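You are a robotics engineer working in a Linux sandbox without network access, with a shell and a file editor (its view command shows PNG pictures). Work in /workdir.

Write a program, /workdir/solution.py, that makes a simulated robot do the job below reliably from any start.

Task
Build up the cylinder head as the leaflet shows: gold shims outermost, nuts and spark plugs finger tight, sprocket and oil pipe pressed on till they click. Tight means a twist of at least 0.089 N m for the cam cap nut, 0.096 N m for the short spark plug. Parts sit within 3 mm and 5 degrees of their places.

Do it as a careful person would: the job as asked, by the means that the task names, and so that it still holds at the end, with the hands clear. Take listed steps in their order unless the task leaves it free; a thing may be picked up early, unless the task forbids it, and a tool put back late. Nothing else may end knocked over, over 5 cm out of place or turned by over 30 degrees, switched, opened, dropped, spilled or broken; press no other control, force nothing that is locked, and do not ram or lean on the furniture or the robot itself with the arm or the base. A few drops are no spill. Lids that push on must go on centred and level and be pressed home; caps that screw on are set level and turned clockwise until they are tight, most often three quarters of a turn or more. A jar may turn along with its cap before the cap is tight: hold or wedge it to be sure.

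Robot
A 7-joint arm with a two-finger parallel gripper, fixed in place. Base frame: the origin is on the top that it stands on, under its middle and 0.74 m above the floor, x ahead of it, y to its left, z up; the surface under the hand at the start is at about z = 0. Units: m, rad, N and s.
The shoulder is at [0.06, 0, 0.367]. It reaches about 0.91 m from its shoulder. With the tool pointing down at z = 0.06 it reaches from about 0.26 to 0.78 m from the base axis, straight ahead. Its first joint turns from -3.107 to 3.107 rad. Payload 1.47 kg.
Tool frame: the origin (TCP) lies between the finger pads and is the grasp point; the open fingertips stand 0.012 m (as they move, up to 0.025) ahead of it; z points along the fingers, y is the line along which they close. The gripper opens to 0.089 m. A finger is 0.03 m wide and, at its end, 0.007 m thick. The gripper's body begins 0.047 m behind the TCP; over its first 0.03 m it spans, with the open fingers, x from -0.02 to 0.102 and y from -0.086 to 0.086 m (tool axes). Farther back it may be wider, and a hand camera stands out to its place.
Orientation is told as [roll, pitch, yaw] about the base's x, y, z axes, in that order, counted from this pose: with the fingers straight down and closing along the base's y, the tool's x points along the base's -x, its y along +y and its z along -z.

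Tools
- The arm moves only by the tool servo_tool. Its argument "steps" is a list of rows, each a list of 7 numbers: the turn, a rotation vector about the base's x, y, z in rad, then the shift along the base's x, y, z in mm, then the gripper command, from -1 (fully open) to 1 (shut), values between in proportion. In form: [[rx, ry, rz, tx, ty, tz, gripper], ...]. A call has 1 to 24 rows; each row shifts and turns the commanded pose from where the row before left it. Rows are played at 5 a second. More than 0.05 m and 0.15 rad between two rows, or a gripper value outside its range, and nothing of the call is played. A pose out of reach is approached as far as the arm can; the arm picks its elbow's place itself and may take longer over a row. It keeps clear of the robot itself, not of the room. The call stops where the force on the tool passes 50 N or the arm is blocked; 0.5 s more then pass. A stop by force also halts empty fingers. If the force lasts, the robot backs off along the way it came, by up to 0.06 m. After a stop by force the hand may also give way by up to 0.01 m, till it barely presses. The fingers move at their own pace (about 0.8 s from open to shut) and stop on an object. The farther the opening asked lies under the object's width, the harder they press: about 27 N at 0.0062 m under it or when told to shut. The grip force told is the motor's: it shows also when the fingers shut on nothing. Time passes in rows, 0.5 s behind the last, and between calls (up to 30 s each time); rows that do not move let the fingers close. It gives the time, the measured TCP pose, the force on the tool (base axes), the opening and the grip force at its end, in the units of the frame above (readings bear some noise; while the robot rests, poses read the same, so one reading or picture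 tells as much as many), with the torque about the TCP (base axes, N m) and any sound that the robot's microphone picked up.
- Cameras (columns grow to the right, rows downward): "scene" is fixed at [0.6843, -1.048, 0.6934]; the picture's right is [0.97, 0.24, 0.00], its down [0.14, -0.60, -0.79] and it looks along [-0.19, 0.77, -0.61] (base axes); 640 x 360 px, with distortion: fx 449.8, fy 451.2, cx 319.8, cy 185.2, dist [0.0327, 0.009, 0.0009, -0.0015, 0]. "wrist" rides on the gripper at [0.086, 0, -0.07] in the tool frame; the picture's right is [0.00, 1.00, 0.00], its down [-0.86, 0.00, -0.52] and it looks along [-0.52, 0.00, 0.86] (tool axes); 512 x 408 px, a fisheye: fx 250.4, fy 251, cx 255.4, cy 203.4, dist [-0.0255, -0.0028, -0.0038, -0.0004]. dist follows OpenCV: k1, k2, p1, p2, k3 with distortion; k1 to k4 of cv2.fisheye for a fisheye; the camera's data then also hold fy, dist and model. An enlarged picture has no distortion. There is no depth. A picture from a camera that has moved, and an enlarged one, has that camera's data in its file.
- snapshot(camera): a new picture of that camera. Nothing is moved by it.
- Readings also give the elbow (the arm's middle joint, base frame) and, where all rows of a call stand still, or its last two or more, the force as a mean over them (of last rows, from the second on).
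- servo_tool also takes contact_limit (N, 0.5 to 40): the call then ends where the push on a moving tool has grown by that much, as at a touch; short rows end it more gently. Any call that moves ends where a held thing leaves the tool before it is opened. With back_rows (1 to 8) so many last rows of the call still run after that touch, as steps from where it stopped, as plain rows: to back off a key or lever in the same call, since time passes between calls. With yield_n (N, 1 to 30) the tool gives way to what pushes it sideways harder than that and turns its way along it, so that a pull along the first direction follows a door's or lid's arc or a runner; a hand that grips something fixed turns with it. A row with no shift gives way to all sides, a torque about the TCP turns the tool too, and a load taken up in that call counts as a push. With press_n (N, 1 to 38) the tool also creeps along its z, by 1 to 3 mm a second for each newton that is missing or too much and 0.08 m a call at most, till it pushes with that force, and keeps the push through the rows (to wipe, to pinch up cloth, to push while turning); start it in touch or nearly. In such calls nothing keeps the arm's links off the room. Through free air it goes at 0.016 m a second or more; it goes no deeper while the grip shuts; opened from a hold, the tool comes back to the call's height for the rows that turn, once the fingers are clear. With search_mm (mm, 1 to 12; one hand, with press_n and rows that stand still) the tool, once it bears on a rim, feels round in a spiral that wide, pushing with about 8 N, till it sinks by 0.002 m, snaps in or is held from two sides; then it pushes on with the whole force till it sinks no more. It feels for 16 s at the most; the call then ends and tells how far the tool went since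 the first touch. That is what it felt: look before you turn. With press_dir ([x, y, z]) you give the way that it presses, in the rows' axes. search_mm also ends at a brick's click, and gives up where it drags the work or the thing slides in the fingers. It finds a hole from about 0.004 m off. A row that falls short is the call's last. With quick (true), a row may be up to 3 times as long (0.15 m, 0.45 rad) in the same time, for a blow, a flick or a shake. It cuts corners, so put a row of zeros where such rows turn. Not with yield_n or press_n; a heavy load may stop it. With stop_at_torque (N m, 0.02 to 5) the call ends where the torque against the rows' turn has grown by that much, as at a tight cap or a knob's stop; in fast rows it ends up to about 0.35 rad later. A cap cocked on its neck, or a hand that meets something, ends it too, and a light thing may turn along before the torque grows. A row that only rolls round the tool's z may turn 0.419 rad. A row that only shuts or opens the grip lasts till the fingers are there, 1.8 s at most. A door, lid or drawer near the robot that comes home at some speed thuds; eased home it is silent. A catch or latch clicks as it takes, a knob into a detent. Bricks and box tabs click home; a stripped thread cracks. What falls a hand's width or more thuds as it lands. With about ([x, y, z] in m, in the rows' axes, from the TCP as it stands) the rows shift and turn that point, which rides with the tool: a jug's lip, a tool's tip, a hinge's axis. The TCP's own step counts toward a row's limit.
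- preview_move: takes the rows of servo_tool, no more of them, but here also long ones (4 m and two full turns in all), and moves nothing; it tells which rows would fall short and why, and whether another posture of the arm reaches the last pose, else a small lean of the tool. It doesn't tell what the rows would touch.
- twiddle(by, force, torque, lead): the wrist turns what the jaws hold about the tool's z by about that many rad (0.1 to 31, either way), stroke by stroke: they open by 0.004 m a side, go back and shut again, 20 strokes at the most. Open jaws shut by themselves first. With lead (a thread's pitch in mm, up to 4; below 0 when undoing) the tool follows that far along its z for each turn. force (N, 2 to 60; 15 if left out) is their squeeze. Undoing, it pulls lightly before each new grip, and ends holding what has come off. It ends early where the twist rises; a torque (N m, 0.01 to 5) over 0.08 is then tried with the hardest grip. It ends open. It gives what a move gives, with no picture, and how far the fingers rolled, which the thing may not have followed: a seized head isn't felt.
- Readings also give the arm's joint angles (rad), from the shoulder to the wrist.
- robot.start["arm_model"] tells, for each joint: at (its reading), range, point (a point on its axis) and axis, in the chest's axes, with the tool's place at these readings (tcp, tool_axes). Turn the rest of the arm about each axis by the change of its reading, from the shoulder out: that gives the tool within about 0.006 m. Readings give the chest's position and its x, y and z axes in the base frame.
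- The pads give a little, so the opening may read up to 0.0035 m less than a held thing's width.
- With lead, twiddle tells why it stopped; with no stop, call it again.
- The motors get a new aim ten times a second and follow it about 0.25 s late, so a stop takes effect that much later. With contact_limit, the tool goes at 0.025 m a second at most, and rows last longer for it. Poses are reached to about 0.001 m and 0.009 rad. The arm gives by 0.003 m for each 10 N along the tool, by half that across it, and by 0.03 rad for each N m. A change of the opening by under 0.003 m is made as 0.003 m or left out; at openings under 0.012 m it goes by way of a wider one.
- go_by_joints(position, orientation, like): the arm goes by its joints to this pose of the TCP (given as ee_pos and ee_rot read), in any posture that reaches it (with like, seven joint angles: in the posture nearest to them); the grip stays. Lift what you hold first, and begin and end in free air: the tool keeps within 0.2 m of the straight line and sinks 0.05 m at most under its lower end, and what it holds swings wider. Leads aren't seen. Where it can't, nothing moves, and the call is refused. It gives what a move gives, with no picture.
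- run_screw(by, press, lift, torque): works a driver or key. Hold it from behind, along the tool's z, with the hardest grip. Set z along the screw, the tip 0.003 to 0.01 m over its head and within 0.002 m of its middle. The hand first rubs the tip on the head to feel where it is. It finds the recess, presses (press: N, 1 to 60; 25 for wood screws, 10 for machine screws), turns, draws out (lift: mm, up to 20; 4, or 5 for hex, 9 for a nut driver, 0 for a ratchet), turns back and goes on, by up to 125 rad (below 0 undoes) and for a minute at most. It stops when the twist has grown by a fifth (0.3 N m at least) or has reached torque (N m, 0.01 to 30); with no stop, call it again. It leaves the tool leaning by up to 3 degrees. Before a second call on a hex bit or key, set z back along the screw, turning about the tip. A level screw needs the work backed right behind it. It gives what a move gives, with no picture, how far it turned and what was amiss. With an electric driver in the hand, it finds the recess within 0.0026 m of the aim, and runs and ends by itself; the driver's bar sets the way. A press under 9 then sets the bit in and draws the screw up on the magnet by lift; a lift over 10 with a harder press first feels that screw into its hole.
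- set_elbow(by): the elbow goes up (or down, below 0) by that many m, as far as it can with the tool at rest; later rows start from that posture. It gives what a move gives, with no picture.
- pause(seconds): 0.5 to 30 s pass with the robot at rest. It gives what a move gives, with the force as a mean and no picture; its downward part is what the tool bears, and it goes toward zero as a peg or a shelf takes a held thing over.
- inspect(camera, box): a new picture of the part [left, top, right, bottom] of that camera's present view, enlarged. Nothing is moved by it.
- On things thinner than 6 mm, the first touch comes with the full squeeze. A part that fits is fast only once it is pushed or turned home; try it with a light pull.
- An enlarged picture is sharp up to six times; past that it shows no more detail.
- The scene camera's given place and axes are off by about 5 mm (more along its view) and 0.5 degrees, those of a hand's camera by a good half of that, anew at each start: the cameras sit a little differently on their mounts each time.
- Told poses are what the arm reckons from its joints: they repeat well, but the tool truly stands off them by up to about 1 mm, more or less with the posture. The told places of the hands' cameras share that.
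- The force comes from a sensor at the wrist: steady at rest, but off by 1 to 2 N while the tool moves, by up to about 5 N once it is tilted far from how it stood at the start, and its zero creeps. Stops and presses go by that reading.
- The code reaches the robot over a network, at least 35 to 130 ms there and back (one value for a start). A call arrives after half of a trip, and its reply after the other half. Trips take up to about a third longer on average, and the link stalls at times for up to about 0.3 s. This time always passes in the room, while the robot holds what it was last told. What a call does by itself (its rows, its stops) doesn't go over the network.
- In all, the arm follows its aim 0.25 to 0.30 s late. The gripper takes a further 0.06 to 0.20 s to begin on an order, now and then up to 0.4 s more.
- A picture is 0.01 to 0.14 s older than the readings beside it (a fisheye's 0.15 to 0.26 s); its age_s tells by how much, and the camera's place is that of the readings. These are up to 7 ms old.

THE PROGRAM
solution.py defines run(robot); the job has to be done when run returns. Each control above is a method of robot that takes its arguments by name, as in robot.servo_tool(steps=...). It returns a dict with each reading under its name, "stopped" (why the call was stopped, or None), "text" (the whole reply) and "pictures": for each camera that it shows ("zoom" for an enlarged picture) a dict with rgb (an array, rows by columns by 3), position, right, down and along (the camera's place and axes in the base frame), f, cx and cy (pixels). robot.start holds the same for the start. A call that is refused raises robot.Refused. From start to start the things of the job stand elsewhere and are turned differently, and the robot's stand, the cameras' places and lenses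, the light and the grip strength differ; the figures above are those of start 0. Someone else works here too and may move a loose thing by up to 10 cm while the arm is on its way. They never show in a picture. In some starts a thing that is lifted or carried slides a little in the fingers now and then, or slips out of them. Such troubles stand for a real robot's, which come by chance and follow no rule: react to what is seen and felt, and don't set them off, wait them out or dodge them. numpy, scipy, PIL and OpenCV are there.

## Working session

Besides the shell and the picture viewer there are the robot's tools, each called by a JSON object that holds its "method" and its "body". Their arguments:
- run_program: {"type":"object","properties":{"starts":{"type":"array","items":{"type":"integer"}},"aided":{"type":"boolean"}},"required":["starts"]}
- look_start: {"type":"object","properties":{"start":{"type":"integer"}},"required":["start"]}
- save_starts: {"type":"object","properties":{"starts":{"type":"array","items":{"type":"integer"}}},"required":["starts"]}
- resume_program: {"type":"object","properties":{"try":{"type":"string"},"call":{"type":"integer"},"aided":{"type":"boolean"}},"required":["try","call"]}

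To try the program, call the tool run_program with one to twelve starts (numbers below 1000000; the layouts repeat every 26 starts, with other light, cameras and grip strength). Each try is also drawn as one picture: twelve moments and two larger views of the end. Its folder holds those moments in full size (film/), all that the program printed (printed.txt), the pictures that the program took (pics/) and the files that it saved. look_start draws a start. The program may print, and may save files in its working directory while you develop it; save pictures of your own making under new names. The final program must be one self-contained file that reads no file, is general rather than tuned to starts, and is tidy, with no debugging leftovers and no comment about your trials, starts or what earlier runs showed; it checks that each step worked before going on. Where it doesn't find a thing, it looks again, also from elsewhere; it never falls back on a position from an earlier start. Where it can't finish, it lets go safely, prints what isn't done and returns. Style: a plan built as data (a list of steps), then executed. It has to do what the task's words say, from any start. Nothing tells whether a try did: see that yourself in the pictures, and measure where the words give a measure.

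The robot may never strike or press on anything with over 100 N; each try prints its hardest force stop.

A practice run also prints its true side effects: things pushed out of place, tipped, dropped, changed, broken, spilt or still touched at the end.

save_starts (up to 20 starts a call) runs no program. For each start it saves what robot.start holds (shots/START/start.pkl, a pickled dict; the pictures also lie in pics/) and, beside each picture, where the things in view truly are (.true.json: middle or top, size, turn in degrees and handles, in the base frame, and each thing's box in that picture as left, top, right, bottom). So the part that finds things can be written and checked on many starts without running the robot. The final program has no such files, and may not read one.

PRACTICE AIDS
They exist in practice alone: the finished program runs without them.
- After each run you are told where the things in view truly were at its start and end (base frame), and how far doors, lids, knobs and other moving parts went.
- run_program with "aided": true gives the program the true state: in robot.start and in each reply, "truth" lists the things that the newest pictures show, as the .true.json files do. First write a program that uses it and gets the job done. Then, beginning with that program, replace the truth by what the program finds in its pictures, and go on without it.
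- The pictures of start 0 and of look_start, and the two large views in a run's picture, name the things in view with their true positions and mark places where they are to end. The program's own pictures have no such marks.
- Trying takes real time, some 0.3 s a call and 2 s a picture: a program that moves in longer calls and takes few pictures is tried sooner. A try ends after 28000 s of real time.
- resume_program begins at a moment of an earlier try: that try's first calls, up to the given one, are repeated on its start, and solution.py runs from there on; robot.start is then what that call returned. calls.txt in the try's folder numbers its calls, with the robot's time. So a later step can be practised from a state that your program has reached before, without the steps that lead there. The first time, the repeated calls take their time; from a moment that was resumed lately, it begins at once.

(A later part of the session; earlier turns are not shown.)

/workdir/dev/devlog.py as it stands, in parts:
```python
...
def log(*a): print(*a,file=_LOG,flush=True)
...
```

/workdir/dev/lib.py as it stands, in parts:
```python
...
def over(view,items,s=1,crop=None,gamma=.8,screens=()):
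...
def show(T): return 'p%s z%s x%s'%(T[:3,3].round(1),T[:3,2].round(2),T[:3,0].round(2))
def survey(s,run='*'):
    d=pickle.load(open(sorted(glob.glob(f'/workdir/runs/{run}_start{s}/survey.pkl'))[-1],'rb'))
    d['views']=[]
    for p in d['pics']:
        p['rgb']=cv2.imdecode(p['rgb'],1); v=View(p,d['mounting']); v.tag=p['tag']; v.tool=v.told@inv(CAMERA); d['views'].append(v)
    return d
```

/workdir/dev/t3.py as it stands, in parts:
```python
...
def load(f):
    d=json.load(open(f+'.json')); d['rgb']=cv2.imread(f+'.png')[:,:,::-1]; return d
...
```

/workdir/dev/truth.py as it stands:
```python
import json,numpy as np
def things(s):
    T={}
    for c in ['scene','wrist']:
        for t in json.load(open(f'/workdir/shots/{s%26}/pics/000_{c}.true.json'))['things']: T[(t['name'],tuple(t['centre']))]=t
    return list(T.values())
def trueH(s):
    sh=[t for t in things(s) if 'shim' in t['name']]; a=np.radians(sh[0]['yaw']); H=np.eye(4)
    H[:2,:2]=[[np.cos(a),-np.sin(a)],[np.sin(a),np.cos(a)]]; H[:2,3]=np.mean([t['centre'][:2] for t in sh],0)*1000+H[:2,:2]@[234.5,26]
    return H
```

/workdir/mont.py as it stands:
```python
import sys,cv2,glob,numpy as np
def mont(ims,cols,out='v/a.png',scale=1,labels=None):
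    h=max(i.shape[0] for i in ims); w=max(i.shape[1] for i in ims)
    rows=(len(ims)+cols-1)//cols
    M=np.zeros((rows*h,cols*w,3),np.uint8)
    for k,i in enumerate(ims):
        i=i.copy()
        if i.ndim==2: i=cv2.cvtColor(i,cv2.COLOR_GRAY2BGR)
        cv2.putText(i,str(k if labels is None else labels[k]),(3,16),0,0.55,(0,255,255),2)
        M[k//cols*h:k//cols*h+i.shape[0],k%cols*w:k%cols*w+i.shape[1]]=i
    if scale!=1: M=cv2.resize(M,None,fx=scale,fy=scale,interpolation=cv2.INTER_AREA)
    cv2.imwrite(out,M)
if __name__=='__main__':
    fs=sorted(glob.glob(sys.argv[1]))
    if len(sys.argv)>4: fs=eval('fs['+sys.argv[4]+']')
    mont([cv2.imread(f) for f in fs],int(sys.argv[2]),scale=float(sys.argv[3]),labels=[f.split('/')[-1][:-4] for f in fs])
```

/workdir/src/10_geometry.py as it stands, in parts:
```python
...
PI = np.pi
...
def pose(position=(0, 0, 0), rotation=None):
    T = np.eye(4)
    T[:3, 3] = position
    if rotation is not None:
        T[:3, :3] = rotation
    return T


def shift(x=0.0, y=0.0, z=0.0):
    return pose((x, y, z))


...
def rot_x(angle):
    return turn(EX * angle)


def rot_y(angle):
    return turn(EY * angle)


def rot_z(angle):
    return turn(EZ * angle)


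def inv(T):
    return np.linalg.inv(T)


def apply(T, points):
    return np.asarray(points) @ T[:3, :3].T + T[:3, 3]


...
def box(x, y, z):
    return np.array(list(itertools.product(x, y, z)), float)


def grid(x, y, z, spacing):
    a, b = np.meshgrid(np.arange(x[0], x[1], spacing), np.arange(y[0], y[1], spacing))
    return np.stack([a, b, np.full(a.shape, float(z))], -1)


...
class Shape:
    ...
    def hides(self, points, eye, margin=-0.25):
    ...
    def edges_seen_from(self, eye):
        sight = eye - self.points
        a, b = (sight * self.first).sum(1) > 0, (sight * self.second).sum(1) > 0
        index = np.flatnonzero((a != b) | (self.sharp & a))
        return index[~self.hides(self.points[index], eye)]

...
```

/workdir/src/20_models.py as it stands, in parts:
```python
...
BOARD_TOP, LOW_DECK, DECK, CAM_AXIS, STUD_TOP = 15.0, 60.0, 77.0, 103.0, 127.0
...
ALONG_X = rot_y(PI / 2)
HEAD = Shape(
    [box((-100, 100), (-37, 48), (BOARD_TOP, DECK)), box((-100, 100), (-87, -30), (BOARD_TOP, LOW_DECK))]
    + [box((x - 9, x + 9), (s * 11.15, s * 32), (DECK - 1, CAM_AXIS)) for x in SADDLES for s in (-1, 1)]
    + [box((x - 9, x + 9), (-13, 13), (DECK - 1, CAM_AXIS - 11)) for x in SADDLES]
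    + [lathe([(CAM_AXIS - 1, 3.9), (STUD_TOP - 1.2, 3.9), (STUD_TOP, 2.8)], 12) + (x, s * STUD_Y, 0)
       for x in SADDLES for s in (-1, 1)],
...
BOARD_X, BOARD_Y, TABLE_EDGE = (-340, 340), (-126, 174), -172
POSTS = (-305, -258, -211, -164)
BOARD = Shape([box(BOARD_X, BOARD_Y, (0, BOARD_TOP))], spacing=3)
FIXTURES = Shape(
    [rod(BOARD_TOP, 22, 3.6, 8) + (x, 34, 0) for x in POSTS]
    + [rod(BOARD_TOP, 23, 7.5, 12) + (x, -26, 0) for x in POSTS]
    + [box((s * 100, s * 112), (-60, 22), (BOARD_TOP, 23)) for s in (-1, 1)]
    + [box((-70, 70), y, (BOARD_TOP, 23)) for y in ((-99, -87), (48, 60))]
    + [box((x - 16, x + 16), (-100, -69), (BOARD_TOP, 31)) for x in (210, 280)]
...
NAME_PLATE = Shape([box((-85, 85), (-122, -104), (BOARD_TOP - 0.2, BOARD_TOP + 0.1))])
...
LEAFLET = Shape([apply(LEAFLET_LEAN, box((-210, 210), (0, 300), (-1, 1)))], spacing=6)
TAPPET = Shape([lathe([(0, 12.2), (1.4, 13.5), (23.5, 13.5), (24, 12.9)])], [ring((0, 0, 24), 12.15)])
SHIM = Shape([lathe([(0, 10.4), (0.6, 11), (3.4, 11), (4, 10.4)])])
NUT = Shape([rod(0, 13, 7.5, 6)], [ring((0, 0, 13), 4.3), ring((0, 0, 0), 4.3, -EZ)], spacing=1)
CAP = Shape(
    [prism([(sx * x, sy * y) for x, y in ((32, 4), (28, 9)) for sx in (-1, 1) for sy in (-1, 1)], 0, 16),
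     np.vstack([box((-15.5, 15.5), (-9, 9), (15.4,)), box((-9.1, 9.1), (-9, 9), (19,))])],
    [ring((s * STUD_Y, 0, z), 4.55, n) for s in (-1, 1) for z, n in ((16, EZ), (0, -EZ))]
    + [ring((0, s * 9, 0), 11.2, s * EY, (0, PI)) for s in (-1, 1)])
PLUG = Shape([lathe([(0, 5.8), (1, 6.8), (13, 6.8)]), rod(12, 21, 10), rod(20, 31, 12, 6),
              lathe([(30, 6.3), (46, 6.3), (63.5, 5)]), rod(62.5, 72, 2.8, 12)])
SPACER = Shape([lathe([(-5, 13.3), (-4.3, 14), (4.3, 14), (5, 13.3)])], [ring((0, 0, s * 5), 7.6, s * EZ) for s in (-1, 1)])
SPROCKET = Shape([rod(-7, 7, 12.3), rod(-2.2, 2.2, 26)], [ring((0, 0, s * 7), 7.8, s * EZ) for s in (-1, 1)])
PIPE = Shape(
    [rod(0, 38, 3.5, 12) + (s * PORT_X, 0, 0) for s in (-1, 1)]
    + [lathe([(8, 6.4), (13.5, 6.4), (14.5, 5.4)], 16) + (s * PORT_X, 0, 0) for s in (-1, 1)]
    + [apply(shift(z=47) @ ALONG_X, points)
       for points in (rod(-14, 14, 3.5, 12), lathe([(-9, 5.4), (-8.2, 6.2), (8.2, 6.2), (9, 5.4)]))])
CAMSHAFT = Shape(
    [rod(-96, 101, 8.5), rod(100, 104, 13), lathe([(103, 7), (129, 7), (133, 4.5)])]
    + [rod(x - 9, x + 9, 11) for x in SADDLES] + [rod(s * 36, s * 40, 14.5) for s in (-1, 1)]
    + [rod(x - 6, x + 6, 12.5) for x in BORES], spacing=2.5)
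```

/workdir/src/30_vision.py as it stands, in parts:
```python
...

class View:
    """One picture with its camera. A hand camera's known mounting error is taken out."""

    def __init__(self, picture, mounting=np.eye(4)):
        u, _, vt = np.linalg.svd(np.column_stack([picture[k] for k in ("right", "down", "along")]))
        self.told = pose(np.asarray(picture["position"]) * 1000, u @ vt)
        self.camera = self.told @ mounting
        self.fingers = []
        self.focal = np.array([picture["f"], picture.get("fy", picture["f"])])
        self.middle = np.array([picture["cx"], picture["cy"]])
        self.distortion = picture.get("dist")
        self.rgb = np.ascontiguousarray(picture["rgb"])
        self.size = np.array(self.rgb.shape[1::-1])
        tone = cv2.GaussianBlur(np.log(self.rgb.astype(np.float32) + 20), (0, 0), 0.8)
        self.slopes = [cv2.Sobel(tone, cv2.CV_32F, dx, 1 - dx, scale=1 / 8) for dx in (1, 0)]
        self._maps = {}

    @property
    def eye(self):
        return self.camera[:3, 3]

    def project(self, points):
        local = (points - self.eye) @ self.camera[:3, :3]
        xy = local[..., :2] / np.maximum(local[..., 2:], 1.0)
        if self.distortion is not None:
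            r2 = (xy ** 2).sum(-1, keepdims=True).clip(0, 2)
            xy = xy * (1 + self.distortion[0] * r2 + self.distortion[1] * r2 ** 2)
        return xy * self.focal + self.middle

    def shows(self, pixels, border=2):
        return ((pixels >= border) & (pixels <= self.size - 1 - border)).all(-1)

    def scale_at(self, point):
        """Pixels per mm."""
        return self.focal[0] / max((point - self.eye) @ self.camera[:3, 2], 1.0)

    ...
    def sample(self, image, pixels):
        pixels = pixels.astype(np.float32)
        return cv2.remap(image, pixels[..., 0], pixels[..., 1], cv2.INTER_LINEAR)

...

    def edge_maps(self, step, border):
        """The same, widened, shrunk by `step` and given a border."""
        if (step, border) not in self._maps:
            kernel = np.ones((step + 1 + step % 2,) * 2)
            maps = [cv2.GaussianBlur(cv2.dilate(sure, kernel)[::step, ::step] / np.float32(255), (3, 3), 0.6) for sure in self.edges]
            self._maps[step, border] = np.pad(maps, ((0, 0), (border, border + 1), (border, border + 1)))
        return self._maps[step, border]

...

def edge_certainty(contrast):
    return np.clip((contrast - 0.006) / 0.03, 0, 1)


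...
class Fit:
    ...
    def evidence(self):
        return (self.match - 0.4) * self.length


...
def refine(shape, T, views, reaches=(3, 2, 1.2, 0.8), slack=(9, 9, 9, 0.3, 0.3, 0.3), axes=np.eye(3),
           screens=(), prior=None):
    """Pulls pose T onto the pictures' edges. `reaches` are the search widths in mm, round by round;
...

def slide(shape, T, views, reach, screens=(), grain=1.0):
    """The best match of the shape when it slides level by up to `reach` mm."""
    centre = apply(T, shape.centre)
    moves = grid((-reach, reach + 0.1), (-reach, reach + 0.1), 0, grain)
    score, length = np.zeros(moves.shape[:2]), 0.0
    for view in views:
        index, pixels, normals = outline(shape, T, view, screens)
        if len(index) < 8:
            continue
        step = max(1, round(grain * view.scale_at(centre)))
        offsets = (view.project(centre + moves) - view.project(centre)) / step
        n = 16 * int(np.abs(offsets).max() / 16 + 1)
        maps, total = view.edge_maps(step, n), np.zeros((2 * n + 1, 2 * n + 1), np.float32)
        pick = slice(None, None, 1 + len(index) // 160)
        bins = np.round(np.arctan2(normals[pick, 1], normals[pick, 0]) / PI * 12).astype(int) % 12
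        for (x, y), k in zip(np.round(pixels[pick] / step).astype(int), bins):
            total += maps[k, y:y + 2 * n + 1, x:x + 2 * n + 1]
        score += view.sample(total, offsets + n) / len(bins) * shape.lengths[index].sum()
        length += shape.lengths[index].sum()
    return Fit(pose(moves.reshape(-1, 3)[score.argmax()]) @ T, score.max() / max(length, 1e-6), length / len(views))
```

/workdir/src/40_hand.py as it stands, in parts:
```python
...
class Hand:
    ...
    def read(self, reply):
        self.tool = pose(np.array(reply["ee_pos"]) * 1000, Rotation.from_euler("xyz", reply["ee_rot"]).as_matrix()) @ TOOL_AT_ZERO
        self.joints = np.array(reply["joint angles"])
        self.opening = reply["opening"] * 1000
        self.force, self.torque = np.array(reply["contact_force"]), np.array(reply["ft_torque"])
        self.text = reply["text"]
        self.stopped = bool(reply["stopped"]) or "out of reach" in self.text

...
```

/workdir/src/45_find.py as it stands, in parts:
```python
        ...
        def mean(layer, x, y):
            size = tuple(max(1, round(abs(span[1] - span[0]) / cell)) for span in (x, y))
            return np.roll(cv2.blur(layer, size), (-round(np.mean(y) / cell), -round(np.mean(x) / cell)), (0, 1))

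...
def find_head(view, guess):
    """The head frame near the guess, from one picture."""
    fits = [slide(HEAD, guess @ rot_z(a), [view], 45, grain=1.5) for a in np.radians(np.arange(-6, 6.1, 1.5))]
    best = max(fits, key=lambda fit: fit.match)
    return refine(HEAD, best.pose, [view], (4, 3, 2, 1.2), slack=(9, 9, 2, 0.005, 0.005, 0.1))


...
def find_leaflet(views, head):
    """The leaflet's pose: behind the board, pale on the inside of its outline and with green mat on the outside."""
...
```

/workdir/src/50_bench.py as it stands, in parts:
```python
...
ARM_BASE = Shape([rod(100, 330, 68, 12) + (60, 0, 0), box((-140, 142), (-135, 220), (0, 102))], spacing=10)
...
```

View /workdir/v/a.png

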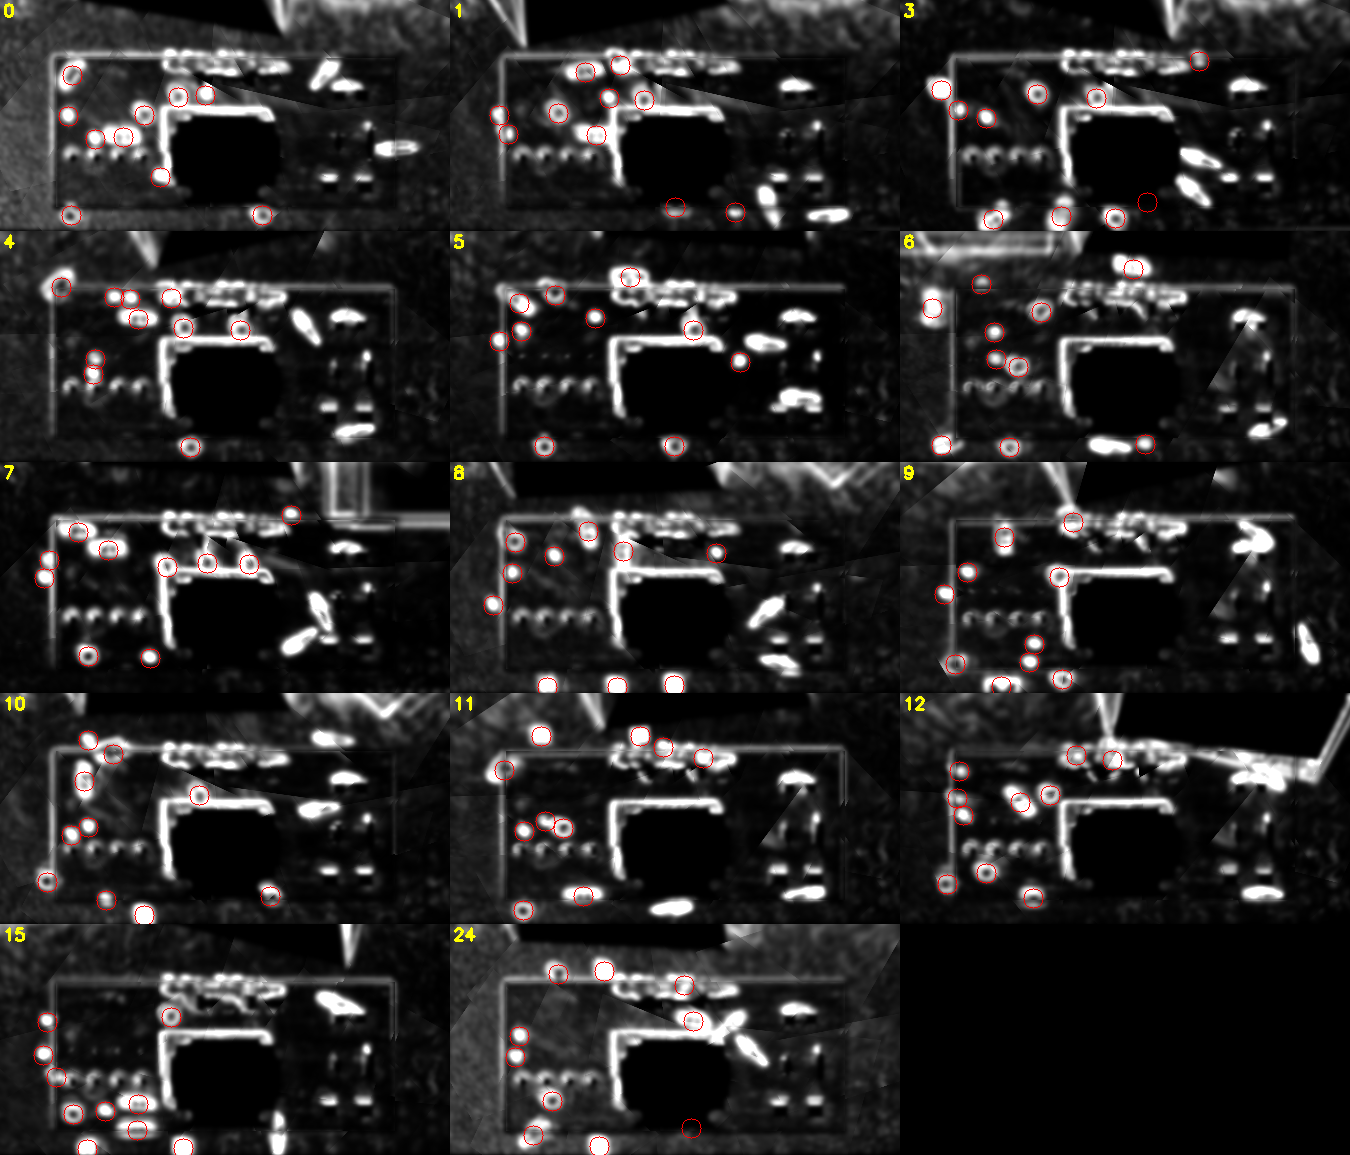

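```bash
cd /workdir && python3 - <<'E'
import re
p='src/30_vision.py'; s=open(p).read()
a=s.index('    def edge_maps(self'); b=s.index('def edge_certainty')
s=s[:a]+'''    def cover(self, bodies):
        """From now on, searches take no notice of where these bodies show."""
        self._maps = {}
        self.free = np.ones(self.rgb.shape[:2], np.uint8)
        for shape, T in [*bodies, *self.fingers]:
            for hull in shape.hulls:
                contour = cv2.convexHull(self.project(apply(T, hull.points)).clip(-4000, 4000).astype(np.int32))
                cv2.fillConvexPoly(self.free, contour, 0)
                cv2.polylines(self.free, [contour], True, 0, 5)

    def edge_maps(self, step, border):
        """Evidence for (above 0) and against an edge of each direction: widened, shrunk by `step`, with a border."""
        if (step, border) not in self._maps:
            kernel = np.ones((step + 1 + step % 2,) * 2)
            maps = [(cv2.dilate(sure * self.free, kernel)[::step, ::step] / np.float32(255) - CHANCE) * self.free[::step, ::step]
                    for sure in self.edges]
            maps = [cv2.GaussianBlur(m, (3, 3), 0.6) for m in maps]
            self._maps[step, border] = np.pad(maps, ((0, 0), (border, border + 1), (border, border + 1)))
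        return self._maps[step, border]


'''+s[b:]
s=s.replace("        self._maps = {}\n\n    @property\n    def eye","        self.cover([])\n\n    @property\n    def eye")
s=s.replace("class View:","CHANCE = 0.4    # a match no better than this tells nothing\n\n\nclass View:")
s=s.replace("(self.match - 0.4)","(self.match - CHANCE)")
a=s.index('def slide(')
s=s[:a]+'''def match_map(shape, T, views, moves, grain):
    """For each of the moves, the evidence (mm of edge) that the shape lies there."""
    centre = apply(T, shape.centre)
    score, seen = np.zeros(moves.shape[:2]), 0.5
    for view in views:
        index = shape.edges_seen_from(apply(inv(T), view.eye))
        length, index = shape.lengths[index].sum(), index[::1 + len(index) // (20 + 2 * int(shape.radius))]
        points, step = apply(T, shape.points[index]), max(1, round(grain * view.scale_at(centre)))
        pixels, places = view.project(points), view.project(centre + moves)
        along = view.project(points + 0.1 * shape.tangents[index] @ T[:3, :3].T) - pixels
        bins = np.round(np.arctan2(along[:, 1], along[:, 0]) / PI * 12 + 6).astype(int) % 12
        offsets = (places - view.project(centre)) / step
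        n = 8 * int(np.abs(offsets).max() / 8 + 1)
        maps, total = view.edge_maps(step, 2 * n), np.zeros((2 * n + 1, 2 * n + 1), np.float32)
        corners = np.round(pixels / step).astype(int) + n
        inside = ((corners >= 0) & (corners < np.array(maps.shape[:0:-1]) - 2 * n)).all(1)
        for (x, y), k in zip(corners[inside].tolist(), bins[inside].tolist()):
            total += maps[k, y:y + 2 * n + 1, x:x + 2 * n + 1]
        score += view.sample(total, offsets + n) * length / len(index)
        seen += view.shows(places)
    return score / seen


def slide(shape, T, views, reach, grain=1.0):
    """The best place for the shape when it slides level by up to `reach` mm: its evidence and the pose."""
    moves = grid((-reach, reach + 0.1), (-reach, reach + 0.1), 0, grain)
    score = match_map(shape, T, views, moves, grain)
    return score.max(), pose(moves.reshape(-1, 3)[score.argmax()]) @ T
'''
open(p,'w').write(s)
p='src/45_find.py'; s=open(p).read()
s=s.replace("""    best = max(fits, key=lambda fit: fit.match)
    return refine(HEAD, best.pose,""","""    return refine(HEAD, max(fits, key=lambda fit: fit[0])[1],""")
open(p,'w').write(s)
p='src/10_geometry.py'; s=open(p).read()
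s=s.replace("        return index[~self.hides(self.points[index], eye)]","        return index[~self.hides(self.points[index], eye)] if len(self.hulls) > 1 else index")
open(p,'w').write(s)
E
cat > src/47_parts.py <<'E'

def over_board(points):
    """For points in the head frame."""
    return (np.abs(points[..., 0]) < BOARD_X[1]) & (points[..., 1] > BOARD_Y[0]) & (points[..., 1] < BOARD_Y[1])


def resting(shape, attitude):
    """The pose in that attitude with the middle over the origin and the lowest point on z = 0."""
    return shift(*-apply(attitude, shape.centre)[:2], -apply(attitude, shape.corners)[:, 2].min()) @ attitude


def showing(views, point, border=0):
    return [view for view in views if view.shows(view.project(point), border)]


def sweep(kind, views, head, x, y):
    """Places in the ranges (head frame) where a part of that kind may lie: (evidence, pose), the likeliest first."""
    grain, tile, found = 2.0, 100, []
    poses = [resting(kind.shape, rot_z(a) @ attitude) for attitude, angles in kind.rests for a in angles]
    for u, v in itertools.product(np.arange(*x, tile), np.arange(*y, tile)):
        places = grid((u - 4, u + tile + 4), (v - 4, v + tile + 4), 0, grain)
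        places[..., 2] = BOARD_TOP * over_board(places)
        middle = np.array([u + tile / 2, v + tile / 2, 8])
        near = showing(views, apply(head, middle), -60)
        moves = (places - middle) @ head[:3, :3].T
        scores = np.array([match_map(kind.shape, head @ pose(middle) @ T, near, moves, grain) for T in poses])
        best = scores.max(0)
        for row, column in zip(*np.nonzero((best >= cv2.dilate(best, np.ones((9, 9)))) & (best > 0))):
            found.append((best[row, column], head @ pose(places[row, column]) @ poses[scores[:, row, column].argmax()]))
    found.sort(key=lambda f: -f[0])
    centres = np.array([apply(T, kind.shape.centre) for _, T in found])
    return [f for k, f in enumerate(found) if k == 0 or np.linalg.norm(centres[:k] - centres[k], axis=1).min() > 9]
E
cd dev && cat > t20.py <<'E'
from lib import *
from truth import *
import time
for s in map(int,sys.argv[1:]):
    d=survey(s); H=d['head']; vs=[v for v in d['views'] if v.tag=='survey']
    L=find_leaflet([v for v in d['views'] if v.tag=='leaf'],H)
    bodies=[(HEAD,H),(FIXTURES,H),(LEAFLET,L),(ARM_BASE,np.eye(4))]+[(KINDS[n].shape,H@T) for n,T in HOMES]
    for v in vs: v.cover(bodies)
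    for name in ('tappet','nut','cap','plug'):
        t=time.time(); k=KINDS[name]; F=sweep(k,vs,H,(-400,400),(-170,230))[:k.count*2+3]
        tr=np.array([t['centre'] for t in things(s) if t['name'].split()[-1]==name]).reshape(-1,3)*1000
        C=[apply(T,k.shape.centre) for _,T in F]
        print(s,name,round(time.time()-t,1),' '.join('%.0f%s'%(f[0],'*' if len(tr) and np.linalg.norm(tr-c,axis=1).min()<12 else '(%d,%d)'%tuple(apply(inv(H),c)[:2])) for f,c in zip(F,C)))
E
python3 t20.py 1 3 5 12
```

```text
1 tappet 1.8 89* 88* 81* 68* 45(-29,-107) 39(317,-138) 37(-351,56) 36(-168,150) 36(-284,190) 35(-261,190) 33(-213,190)
1 nut 1.0 64(-32,-111) 63* 57(38,-112) 54(-22,-111) 47(336,-140) 45* 45(326,-141) 43* 41* 41(285,-143) 36(177,-97)
1 cap 10.3 160(44,-113) 157(-52,-113) 154(-34,-116) 147* 142* 133(8,-113) 130(310,-140)
1 plug 7.0 111(306,-142) 100(189,-124) 64(13,-110) 61(296,-142) 59(-44,-111) 56(-33,-111) 56(-9,-112)
3 tappet 1.7 83* 75* 69* 65* 44(124,-86) 38(-7,-108) 37(-31,-118) 33(-248,-136) 32(-2,-120) 29(38,-108) 27(-266,-152)
3 nut 0.9 61(-34,-114) 53(-14,-114) 53(32,-114) 53* 52(0,-114) 51(10,-114) 45* 43(122,-86) 41* 36(-280,-166) 36*
3 cap 9.3 201(-30,-116) 175(2,-116) 171(24,-116) 163(-17,-116) 146(48,-116) 140* 105(-37,-130)
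3 plug 6.7 98(137,-98) 85(-29,-114) 82(153,-32) 77(2,-114) 67(18,-114) 66(116,-78) 32(-28,-142)
5 tappet 1.4 78* 71* 67* 65* 40(-71,188) 37(-93,186) 36(-19,162) 33(-109,200) 33(104,164) 31(-42,190) 31(-19,182)
5 nut 0.8 61(40,-114) 57(-28,-112) 57(30,-113) 54(-11,-112) 53(0,-113) 45(221,-48) 41(232,-50) 40(-293,132) 38(242,-41) 37* 34*
5 cap 8.7 189(38,-115) 179(-18,-115) 173(2,-115) 165(-43,-115) 114* 104(256,-46) 103(246,-45)
5 plug 6.3 102(252,-47) 92(182,62) 76(-11,-113) 61(38,-117) 36(0,-130) 26(12,-132) 25(-43,-83)
12 tappet 1.7 84* 81* 66* 62* 43(277,124) 39(95,186) 39(259,-114) 39(78,190) 38(26,188) 34(31,-118) 34(103,162)
12 nut 0.9 65(34,-114) 57(-24,-114) 56(5,-114) 55(-38,-114) 48(267,-116) 48(246,-114) 38(299,-116) 38* 35* 35(310,104) 29*
12 cap 9.3 186(32,-116) 180(-8,-116) 152* 146(271,-116) 117(277,128) 113(139,176) 106(97,184)
12 plug 7.0 114(275,-114) 74(288,120) 73(-20,-114) 72(31,-114) 69(-4,-114) 46(245,-118) 43(236,-118)
```

```bash
cd /workdir/dev && cat > t21.py <<'E'
from lib import *
from truth import *
ims=[];L=[]
for s in (1,3,4,5,6,7,9,10,11,12,24):
    d=survey(s)
    for t in things(s):
        if 'nut' in t['name']:
            c=np.array(t['centre'])*1000
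            vs=[v for v in d['views'] if v.tag=='survey' and v.shows(v.project(c),25)]
            for v in vs[:1]:
                im=over(v,[],crop=(c,22,96),gamma=1); f=np.log(cv2.GaussianBlur(im,(0,0),1.5)+12.); y=(f[...,2]+f[...,1])/2-f[...,0]
                ims+=[im,(y*180).clip(0,255).astype(np.uint8)]; L+=[f"{s} n{len(vs)}",'']
mont(ims,16,'../v/a.png',labels=L)
E
python3 t21.py
```

```text
(no output)
```

View /workdir/v/a.png

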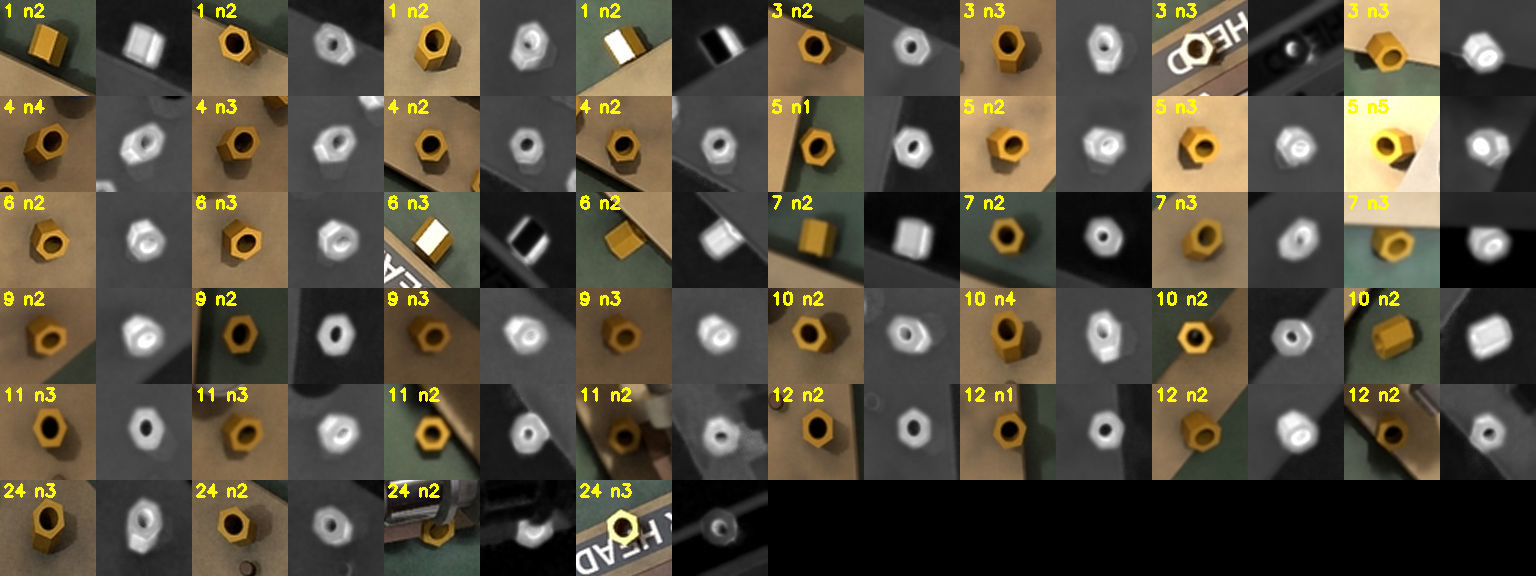

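```bash
cd /workdir && cat > src/25_kinds.py <<'E'

@dataclass(eq=False)
class Kind:
    name: str
    shape: Shape
    count: int
    rests: tuple = ()       # how it may lie: (attitude with the long side along x, headings to try)
    props: tuple = ()       # the slopes at which it may be propped on something
    tint: tuple = None      # weights of log red, green and blue that come to over 1 on it


def headings(span, step):
    return np.radians(np.arange(0, span, step))


UPRIGHT, INVERTED, ON_SIDE, ON_FLAT = np.eye(4), rot_x(PI), rot_x(PI / 2), ALONG_X @ rot_z(PI / 6)
GOLD, BLUE = (0.7, 0.7, -1.4), (-2, 0, 2)
KINDS = {kind.name: kind for kind in (
    Kind("plug", PLUG, 2, ((ON_FLAT, headings(360, 10)),), (-0.3, -0.15, 0.15, 0.3)),
    Kind("tappet", TAPPET, 4, ((UPRIGHT, [0]), (ON_FLAT, headings(180, 15)))),
    Kind("nut", NUT, 4, ((UPRIGHT, headings(60, 20)), (ON_FLAT, headings(180, 20))), tint=GOLD),
    Kind("cap", CAP, 2, ((UPRIGHT, headings(180, 10)), (INVERTED, headings(180, 10)), (ON_SIDE, headings(360, 10))), (-0.33, 0.33)),
    Kind("gold shim", SHIM, 2, ((UPRIGHT, [0]),), tint=GOLD), Kind("blue shim", SHIM, 2, ((UPRIGHT, [0]),), tint=BLUE),
    Kind("camshaft", CAMSHAFT, 1),
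    Kind("spacer", SPACER, 1), Kind("sprocket", SPROCKET, 1), Kind("oil pipe", PIPE, 1))}
HOMES = [(name, shift(x, -26.4, 23)) for name, x in zip(("gold shim", "blue shim") * 2, POSTS)] + [
    ("camshaft", shift(0, 131.6, 75) @ ALONG_X), ("spacer", shift(225.2, 3.6, 35) @ ALONG_X),
    ("sprocket", shift(290.2, 3.6, 48) @ ALONG_X), ("oil pipe", shift(250, 99, 20.5))]
E
cat > src/47_parts.py <<'E'

def ground(points):
    """The height of the table or the board under points of the head frame."""
    return BOARD_TOP * ((np.abs(points[..., 0]) < BOARD_X[1]) & (points[..., 1] > BOARD_Y[0]) & (points[..., 1] < BOARD_Y[1]))


def resting(shape, attitude):
    """The pose in that attitude with the middle over the origin and the lowest point on z = 0."""
    return shift(*-apply(attitude, shape.centre)[:2], -apply(attitude, shape.corners)[:, 2].min()) @ attitude


def showing(views, point, border=0):
    return [view for view in views if view.shows(view.project(point), border)]


def tinted(kind, views, points):
    """How much of the kind's colour shows around the points, from 0 to 1, in the view that shows most."""
    shares = [np.zeros(points.shape[:2])]
    for view in views if kind.tint else ():
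        colour = np.clip((np.log(view.rgb + np.float32(12)) @ np.float32(kind.tint) - 0.85) / 0.3, 0, 1)
        blur = 4 * view.scale_at(points.mean((0, 1)))
        shares.append(view.sample(cv2.GaussianBlur(colour * view.free, (0, 0), blur), view.project(points)))
    return np.max(shares, axis=0)


def sweep(kind, views, head, x, y):
    """Places in the ranges (head frame) where a part of that kind may lie, the likeliest first."""
    grain, tile, found = 2.0, 100, []
    poses = [resting(kind.shape, rot_z(a) @ attitude) for attitude, angles in kind.rests for a in angles]
    for u, v in itertools.product(np.arange(*x, tile), np.arange(*y, tile)):
        places = grid((u - 4, u + tile + 4), (v - 4, v + tile + 4), 0, grain)
        places[..., 2] = ground(places)
        middle = np.array([u + tile / 2, v + tile / 2, 8])
        near = showing(views, apply(head, middle), -60)
        moves = (places - middle) @ head[:3, :3].T
        score = np.max([match_map(kind.shape, head @ pose(middle) @ T, near, moves, grain) for T in poses], axis=0)
        score += 100 * tinted(kind, near, apply(head, places + (0, 0, 6)))
        peaks = (score >= cv2.dilate(score, np.ones((9, 9)))) & (score > 15)
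        found += zip(score[peaks], apply(head, places[peaks]))
    places = np.array([place for _, place in sorted(found, key=lambda f: -f[0])])
    return [p for k, p in enumerate(places) if (np.linalg.norm(places[:k, :2] - p[:2], axis=1) > 0.5 * kind.shape.radius + 4).all()]


def identify(kind, place, views, head, screens, reach=8):
    """How a part of that kind lies near the place."""
    shape, local = kind.shape, apply(inv(head), place)
    views = showing(views, place, -10)
    guesses = []
    for height in np.unique(ground(local + box((-1, 1), (-1, 1), (0,)) * shape.radius)):
        for (attitude, angles), slope in itertools.product(kind.rests, (0, *kind.props)):
            poses = [shift(*place[:2], height) @ resting(shape, rot_z(a) @ rot_y(slope) @ attitude) for a in angles]
            guesses.append((*max((slide(shape, T, views, reach, 1.5) for T in poses), key=lambda g: g[0]), slope))
    guesses.sort(key=lambda g: -g[0] * (0.9 if g[2] else 1))
    fits = []
    for _, T, slope in guesses[:4]:
        fit = refine(shape, T, views, slack=(9, 9, 3, 0.1, 0.1, 0.3) if slope else (9, 9, 0.15, 0.003, 0.003, 0.3), screens=screens)
        fit.match -= 0.03 * bool(slope)
        fits.append(fit)
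    return max(fits, key=lambda fit: fit.evidence)
E
cd dev && cat > t20.py <<'E'
from lib import *
from truth import *
import time,os
def setup(s):
    d=survey(s); H=d['head']; vs=[v for v in d['views'] if v.tag=='survey']
    f=f'/workdir/v/leaf{s}.npy'
    if not os.path.exists(f): np.save(f,find_leaflet([v for v in d['views'] if v.tag=='leaf'],H))
    L=np.load(f)
    bodies=[(HEAD,H),(FIXTURES,H),(LEAFLET,L),(ARM_BASE,np.eye(4))]+[(KINDS[n].shape,H@T) for n,T in HOMES]
    return d,H,vs,bodies
if __name__=='__main__':
  for s in map(int,sys.argv[1:]):
    d,H,vs,bodies=setup(s); res=[]
    for name in ('plug','tappet','nut','cap'):
        for v in vs: v.cover(bodies+[(NAME_PLATE,H)])
        t=time.time(); k=KINDS[name]; P=sweep(k,vs,H,(-400,400),(-170,230))[:k.count+3]; t1=time.time()
        F=[identify(k,p,vs,H,bodies) for p in P]
        tr=[t for t in things(s) if t['name'].split()[-1]==name]; out=[]
        for f in F:
            c=apply(f.pose,k.shape.centre); tilt=np.degrees(np.arccos(f.pose[2,2].clip(-1,1)))
            m=[t for t in tr if np.linalg.norm(np.array(t['centre'])*1000-c)<12]
            out.append('%.0f/%.2f%s'%(f.evidence,f.match,'*e%.0f,t%d'%(np.linalg.norm(np.array(m[0]['centre'])*1000-c),tilt-m[0]['tilt']) if m else '(%d,%d,%d t%d)'%(*apply(inv(H),c),tilt)))
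        print(s,name,'%.0f+%.0fs'%(t1-t,time.time()-t1),' '.join(out),flush=True)
        F=sorted(F,key=lambda f:-f.evidence)[:k.count]; res+=[(name,f.pose) for f in F]
        bodies+=[(k.shape,f.pose) for f in F]
    pickle.dump(res,open(f'/workdir/v/parts{s}.pkl','wb'))
E
export OMP_NUM_THREADS=1 OPENBLAS_NUM_THREADS=1; python3 t20.py 0 1 3 4 5 6 7 > /tmp/a.txt & python3 t20.py 8 9 10 11 12 15 24 > /tmp/b.txt; wait; cat /tmp/a.txt /tmp/b.txt
```

```text
0 plug 8+6s 81/0.67(199,140,25 t89) 48/0.55(342,-10,25 t89) -8/0.37(212,156,25 t90) -48/0.22(-308,140,34 t77) -44/0.25(-208,14,27 t107)
0 tappet 1+1s 44/0.61*e1,t0 31/0.56*e1,t0 26/0.56*e1,t0 34/0.56*e1,t0 -10/0.33(-278,-138,28 t89) -3/0.37(99,-138,28 t89) 0/0.40(274,-77,28 t90)
0 nut 2+1s 33/0.64*e1,t0 15/0.55*e1,t0 41/0.68*e1,t0 12/0.51*e1,t0 -1/0.38(270,-72,21 t89) 16/0.55(-297,-133,6 t89) 5/0.45(-295,160,21 t89)
0 cap 10+4s 117/0.70*e1,t0 125/0.74*e1,t0 -9/0.37(-146,184,9 t90) -10/0.36(-207,183,24 t90) -12/0.37(-283,183,24 t90)
1 plug 7+5s 112/0.74(305,-142,10 t90) 94/0.69(189,-124,25 t89) 9/0.43(326,-140,10 t89) -26/0.31(-162,18,25 t90) -34/0.30(178,-96,25 t89)
1 tappet 1+1s 27/0.58*e1,t0 45/0.66*e1,t0 59/0.70*e1,t0 3/0.43(275,-76,28 t90) 45/0.62*e1,t0 -2/0.39(326,-139,13 t90) -8/0.34(292,-137,28 t89)
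1 nut 1+1s 51/0.77*e1,t0 32/0.71*e1,t0 52/0.78*e1,t0 33/0.70*e1,t0 3/0.48(271,-70,21 t0) -4/0.37(-204,138,21 t0) 11/0.50(301,-133,6 t89)
1 cap 10+5s 168/0.88*e1,t0 132/0.80*e1,t0 1/0.41(-182,165,18 t87) 19/0.49(-142,165,16 t85) 74/0.58(302,-134,19 t21)
3 plug 7+4s 64/0.62(139,-97,23 t88) 40/0.53(154,-31,25 t89) -6/0.38(123,-83,24 t84) -22/0.32(133,-24,25 t88)
3 tappet 1+1s 26/0.55*e1,t0 18/0.49*e1,t0 53/0.66*e1,t0 30/0.54*e1,t0 4/0.43(275,-75,28 t90) -1/0.39(-286,-142,13 t90) 3/0.44(210,-76,28 t90)
3 nut 1+1s 25/0.58*e1,t0 23/0.58*e1,t0 18/0.52*e2,t0 -5/0.36(-280,-166,6 t90) -3/0.37(-245,-142,6 t89) 2/0.43(290,-68,21 t0) 3/0.44(272,-70,21 t0)
3 cap 9+4s 158/0.77*e3,t-1 10/0.42(-245,-134,15 t95) -21/0.34(-154,180,24 t179) -41/0.30(-349,21,9 t179) 7/0.42(-32,178,17 t95)
4 plug 7+3s 69/0.61(163,93,25 t89) 92/0.68(260,-115,22 t86) -20/0.33(145,117,25 t90) -47/0.26(-168,114,24 t107)
4 tappet 1+1s 55/0.67*e1,t0 36/0.59*e3,t0 40/0.68*e1,t0 32/0.56*e2,t0 -8/0.32(-99,-139,13 t89) -7/0.33(275,-76,28 t89) -8/0.28(208,-76,28 t90)
4 nut 1+1s 42/0.70*e1,t0 42/0.69*e1,t0 40/0.77*e1,t0 44/0.70*e1,t0 7/0.45(-194,116,21 t90) 6/0.44*e2,t0 -1/0.40(-152,113,21 t89)
4 cap 9+4s 166/0.80*e1,t0 21/0.47(-18,177,33 t95) 12/0.43(153,182,18 t95) -3/0.39(37,182,9 t179) 6/0.42(5,182,9 t179)
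5 plug 6+4s 31/0.53(251,-47,24 t90) 54/0.58(182,61,24 t88) -49/0.19(220,-70,23 t97) -40/0.21(227,-29,25 t89) -46/0.26(-75,180,13 t107)
5 tappet 1+1s 57/0.68*e1,t0 39/0.59*e0,t0 29/0.54*e1,t0 59/0.69*e1,t0 -1/0.39(205,-76,28 t90) -6/0.33(-234,-138,28 t89) 7/0.45(276,-76,28 t90)
5 nut 1+1s 29/0.60*e1,t0 31/0.61*e1,t0 24/0.64*e1,t0 32/0.62*e1,t0 -5/0.36(-297,134,21 t89) -5/0.35(-113,196,6 t89) 16/0.56(-109,180,6 t90)
5 cap 9+4s 174/0.81*e1,t0 67/0.56*e1,t0 1/0.40(-22,179,18 t94) -10/0.37(41,181,16 t94) 25/0.47(4,182,14 t160)
6 plug 6+5s 84/0.65(-27,-144,8 t91) 89/0.67(286,-107,25 t89) -29/0.28(247,-117,25 t90) -29/0.31(-56,-136,12 t107) -27/0.32(-5,-132,15 t106)
6 tappet 1+1s 44/0.66*e1,t0 20/0.53*e1,t0 58/0.68*e1,t0 49/0.66*e0,t0 -4/0.36(-260,-139,13 t89) -11/0.34(-46,-140,13 t90) -4/0.35*e7,t0
6 nut 1+1s 50/0.76*e1,t0 51/0.88*e1,t0 22/0.56*e1,t0 0/0.40(-9,218,6 t0) 2/0.42(20,211,6 t90) 56/0.78*e1,t0 -5/0.36(36,210,6 t89)
6 cap 9+4s 93/0.69*e1,t0 161/0.78*e1,t0 17/0.44(-34,-135,9 t0) -9/0.38(106,181,32 t95) 22/0.48(-249,-136,9 t179)
7 plug 7+4s 68/0.62(150,-70,25 t89) 35/0.53(193,-12,24 t87) -17/0.34(134,-82,25 t89) -44/0.22(-37,-118,25 t97)
7 tappet 1+1s 46/0.62*e1,t0 16/0.51*e1,t0 22/0.55*e1,t0 19/0.50*e1,t0 1/0.41(-249,118,28 t90) -12/0.34(-354,82,13 t89) -16/0.30(-354,63,13 t89)
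7 nut 1+1s 33/0.66*e1,t0 32/0.63*e1,t0 38/0.66*e1,t0 23/0.55*e1,t0 9/0.51(-254,116,21 t89) 12/0.48(-115,179,6 t90) 6/0.53(271,-70,21 t90)
7 cap 9+4s 107/0.68*e1,t0 16/0.45(-292,169,23 t89) 12/0.44(-236,182,18 t95) -5/0.38(-139,181,16 t92) 28/0.47(-356,31,9 t179)
8 plug 8+5s 73/0.67(210,-117,25 t90) 69/0.62(178,-15,23 t88) -33/0.30(0,-151,16 t79) -27/0.29(199,4,23 t96) -38/0.28(-112,-164,10 t90)
8 tappet 1+1s 24/0.59*e1,t0 32/0.65*e1,t0 -13/0.32*e2,t0 58/0.71*e0,t0 -14/0.29(-257,-140,13 t89) -13/0.30(-116,-140,13 t89) 1/0.40(-352,6,13 t90)
8 nut 2+1s 32/0.65*e1,t0 51/0.76*e1,t0 21/0.62*e1,t0 -7/0.35(-251,-159,6 t89) -5/0.36(-255,-171,6 t89) 11/0.57(209,-70,21 t0) -12/0.30(-168,124,21 t0)
8 cap 9+4s 160/0.78*e1,t0 78/0.67*e1,t0 3/0.41(-128,179,23 t90) -23/0.33(-39,181,8 t90) -2/0.39(-221,179,31 t92)
9 plug 7+4s 55/0.60(262,143,25 t89) 53/0.62(366,-76,10 t89) -19/0.34(377,-104,10 t90) -63/0.21(-251,-154,10 t89)
9 tappet 1+1s 17/0.54*e2,t0 45/0.63*e2,t0 46/0.62*e1,t0 -7/0.35(-231,-158,13 t89) 28/0.53*e1,t0 -11/0.31(-260,-156,13 t89) -14/0.27(-226,-141,13 t89)
9 nut 2+1s 30/0.62*e2,t0 28/0.68*e2,t0 32/0.65*e1,t0 20/0.59*e1,t0 -2/0.39(-246,-155,6 t0) -5/0.37(-240,111,21 t89) -6/0.35(-222,-156,6 t89)
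9 cap 9+4s -5/0.38(-241,-137,18 t83) -19/0.35*e2,t0 128/0.70*e1,t0 22/0.47(246,181,33 t96) -5/0.38(-127,-136,18 t84)
10 plug 7+5s 35/0.54(189,54,25 t90) 22/0.48(217,194,10 t89) -20/0.32(168,52,25 t90) -63/0.20(-164,-151,13 t81)
10 tappet 1+1s 26/0.57*e1,t0 25/0.53*e1,t0 14/0.49*e0,t0 20/0.55*e1,t0 8/0.48(280,-76,28 t90) -5/0.36(205,-76,28 t90) -16/0.28*e6,t0
10 nut 2+1s 44/0.70*e1,t0 28/0.59*e1,t0 29/0.60*e1,t0 38/0.66*e1,t0 18/0.52(-115,180,6 t90) 2/0.42(-282,135,21 t89) 6/0.49(276,-70,21 t90)
10 cap 9+4s 82/0.69*e1,t0 76/0.64*e8,t19 -5/0.38(-150,181,16 t95) -18/0.35(-347,-38,24 t179) -10/0.38(-105,181,16 t94)
11 plug 7+5s 67/0.60(258,-114,25 t89) 60/0.59(-6,-143,10 t89) -23/0.31(10,-110,10 t90) -31/0.31(296,-118,13 t108) -50/0.23(-62,197,11 t81)
11 tappet 1+1s 40/0.60*e0,t0 10/0.48(-192,-116,13 t89) 10/0.48(-191,-116,13 t89) 31/0.55*e1,t0 -3/0.37(204,-76,28 t89) 12/0.52(280,-76,28 t90) -9/0.31(-12,-140,13 t89)
11 nut 1+1s 18/0.58*e1,t0 9/0.48*e1,t0 7/0.48*e1,t0 17/0.51*e1,t0 -4/0.37(-362,118,6 t0) -13/0.31(-74,199,6 t90) -5/0.37(-162,-114,21 t89)
11 cap 9+4s -9/0.37(152,183,19 t96) 33/0.52(221,182,15 t163) -17/0.36(131,182,23 t90) 81/0.61*e0,t0 -5/0.39(252,183,8 t90)
12 plug 6+5s 99/0.69(276,-115,25 t89) 44/0.54(287,120,28 t81) -17/0.35(254,-118,27 t80) -31/0.28(295,146,25 t89) -42/0.26(357,133,8 t100)
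12 tappet 1+1s 40/0.60*e1,t0 43/0.70*e1,t0 37/0.61*e2,t0 35/0.63*e1,t0 -3/0.36(203,-77,28 t89) -4/0.38(-92,-140,13 t90) 4/0.44(275,-77,28 t90)
12 nut 1+1s 22/0.63*e1,t0 38/0.69*e1,t0 35/0.64*e1,t0 -1/0.39(-335,137,6 t89) 30/0.69*e1,t0 6/0.44(75,188,6 t89) -9/0.34(-222,88,21 t89)
12 cap 9+4s 86/0.65*e1,t0 11/0.43(143,174,24 t179) 26/0.50(90,186,9 t0) 21/0.45(82,188,24 t179) 9/0.43(230,155,24 t179)
15 plug 6+5s 65/0.65(224,130,23 t92) 36/0.54(107,-130,18 t69) -19/0.33(106,-150,11 t109) -29/0.30(-82,-163,13 t82) -45/0.26(-181,-121,27 t109)
15 tappet 1+1s 57/0.68*e1,t0 46/0.63*e1,t0 -7/0.36*e2,t0 13/0.50(-183,-122,13 t89) -10/0.34*e2,t0 -12/0.28(-275,-140,13 t89) 13/0.50(-183,-122,13 t89)
15 nut 1+1s 37/0.66*e1,t0 25/0.65*e2,t0 22/0.55*e1,t0 33/0.70*e1,t0 -10/0.33(-274,-158,6 t89) 7/0.48(-194,-72,21 t90) -11/0.32(-85,-154,6 t89)
15 cap 9+5s 121/0.74*e1,t0 8/0.42(71,182,9 t179) 43/0.52(-83,-136,19 t84) -3/0.39(-23,178,8 t90) 14/0.44(237,181,17 t93)
24 plug 7+5s 65/0.71(107,84,25 t89) 39/0.58(154,33,25 t89) -51/0.25(-128,185,8 t99) -22/0.30(133,54,25 t90) -40/0.28(-279,-131,9 t109)
24 tappet 1+1s 46/0.73*e1,t0 33/0.62*e2,t0 17/0.54*e1,t0 37/0.64*e1,t0 8/0.49(278,-77,28 t90) -10/0.35(-305,-139,28 t89) -4/0.37(-150,-140,13 t89)
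24 nut 1+1s 42/0.73*e1,t0 41/0.77*e1,t0 41/0.75*e1,t0 5/0.43(-295,-144,6 t90) 16/0.57(-140,179,6 t90) -1/0.39(59,93,21 t90) 36/0.67*e1,t0
24 cap 9+4s 120/0.75*e1,t0 170/0.79*e2,t0 71/0.61(-149,181,16 t159) 20/0.45(-117,182,9 t179) 27/0.48(-172,182,9 t179)
```

```bash
cd /workdir/dev && cat > t22.py <<'E'
from t20 import *
def foreign(view,head):
    rgb=cv2.GaussianBlur(view.rgb,(0,0),1.0).astype(np.float32)
    tone=np.log(rgb+8); chroma=tone[...,::2]-tone[...,1:2]
    board=np.zeros(view.rgb.shape[:2],np.uint8)
    cv2.fillConvexPoly(board,cv2.convexHull(view.project(apply(head,BOARD.corners)).clip(-4000,4000).astype(np.int32)),1)
    table=np.zeros(view.rgb.shape[:2],np.uint8)
    cv2.fillConvexPoly(table,cv2.convexHull(view.project(apply(head,box((-450,450),(TABLE_EDGE,260),(0,)))).clip(-4000,4000).astype(np.int32)),1)
    ok=(view.free>0)&(rgb.max(-1)<245); out=np.full(board.shape,9,np.float32)
    for m in (board,table&(1-board)):
        sel=ok&(m>0)
        if sel.sum()>500:
            d=np.linalg.norm(chroma-np.median(chroma[sel],0),axis=-1); near=cv2.dilate(m,np.ones((7,7)))>0
            out[near]=np.minimum(out[near],d[near])
    out[~ok|(out>8)]=.15
    return out
ims=[]
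for s,ks in ((8,(0,9,6)),(11,(5,6,7)),(12,(4,5,6)),(5,(3,4,6))):
    d,H,vs,bodies=setup(s)
    for k in ks:
        v=vs[k]; v.cover(bodies+[(NAME_PLATE,H)]); ims+=[over(v,[]),(foreign(v,H)*600).clip(0,255).astype(np.uint8)]
mont(ims,6,'../v/a.png',scale=.55)
E
python3 t22.py
```

```text
(no output)
```

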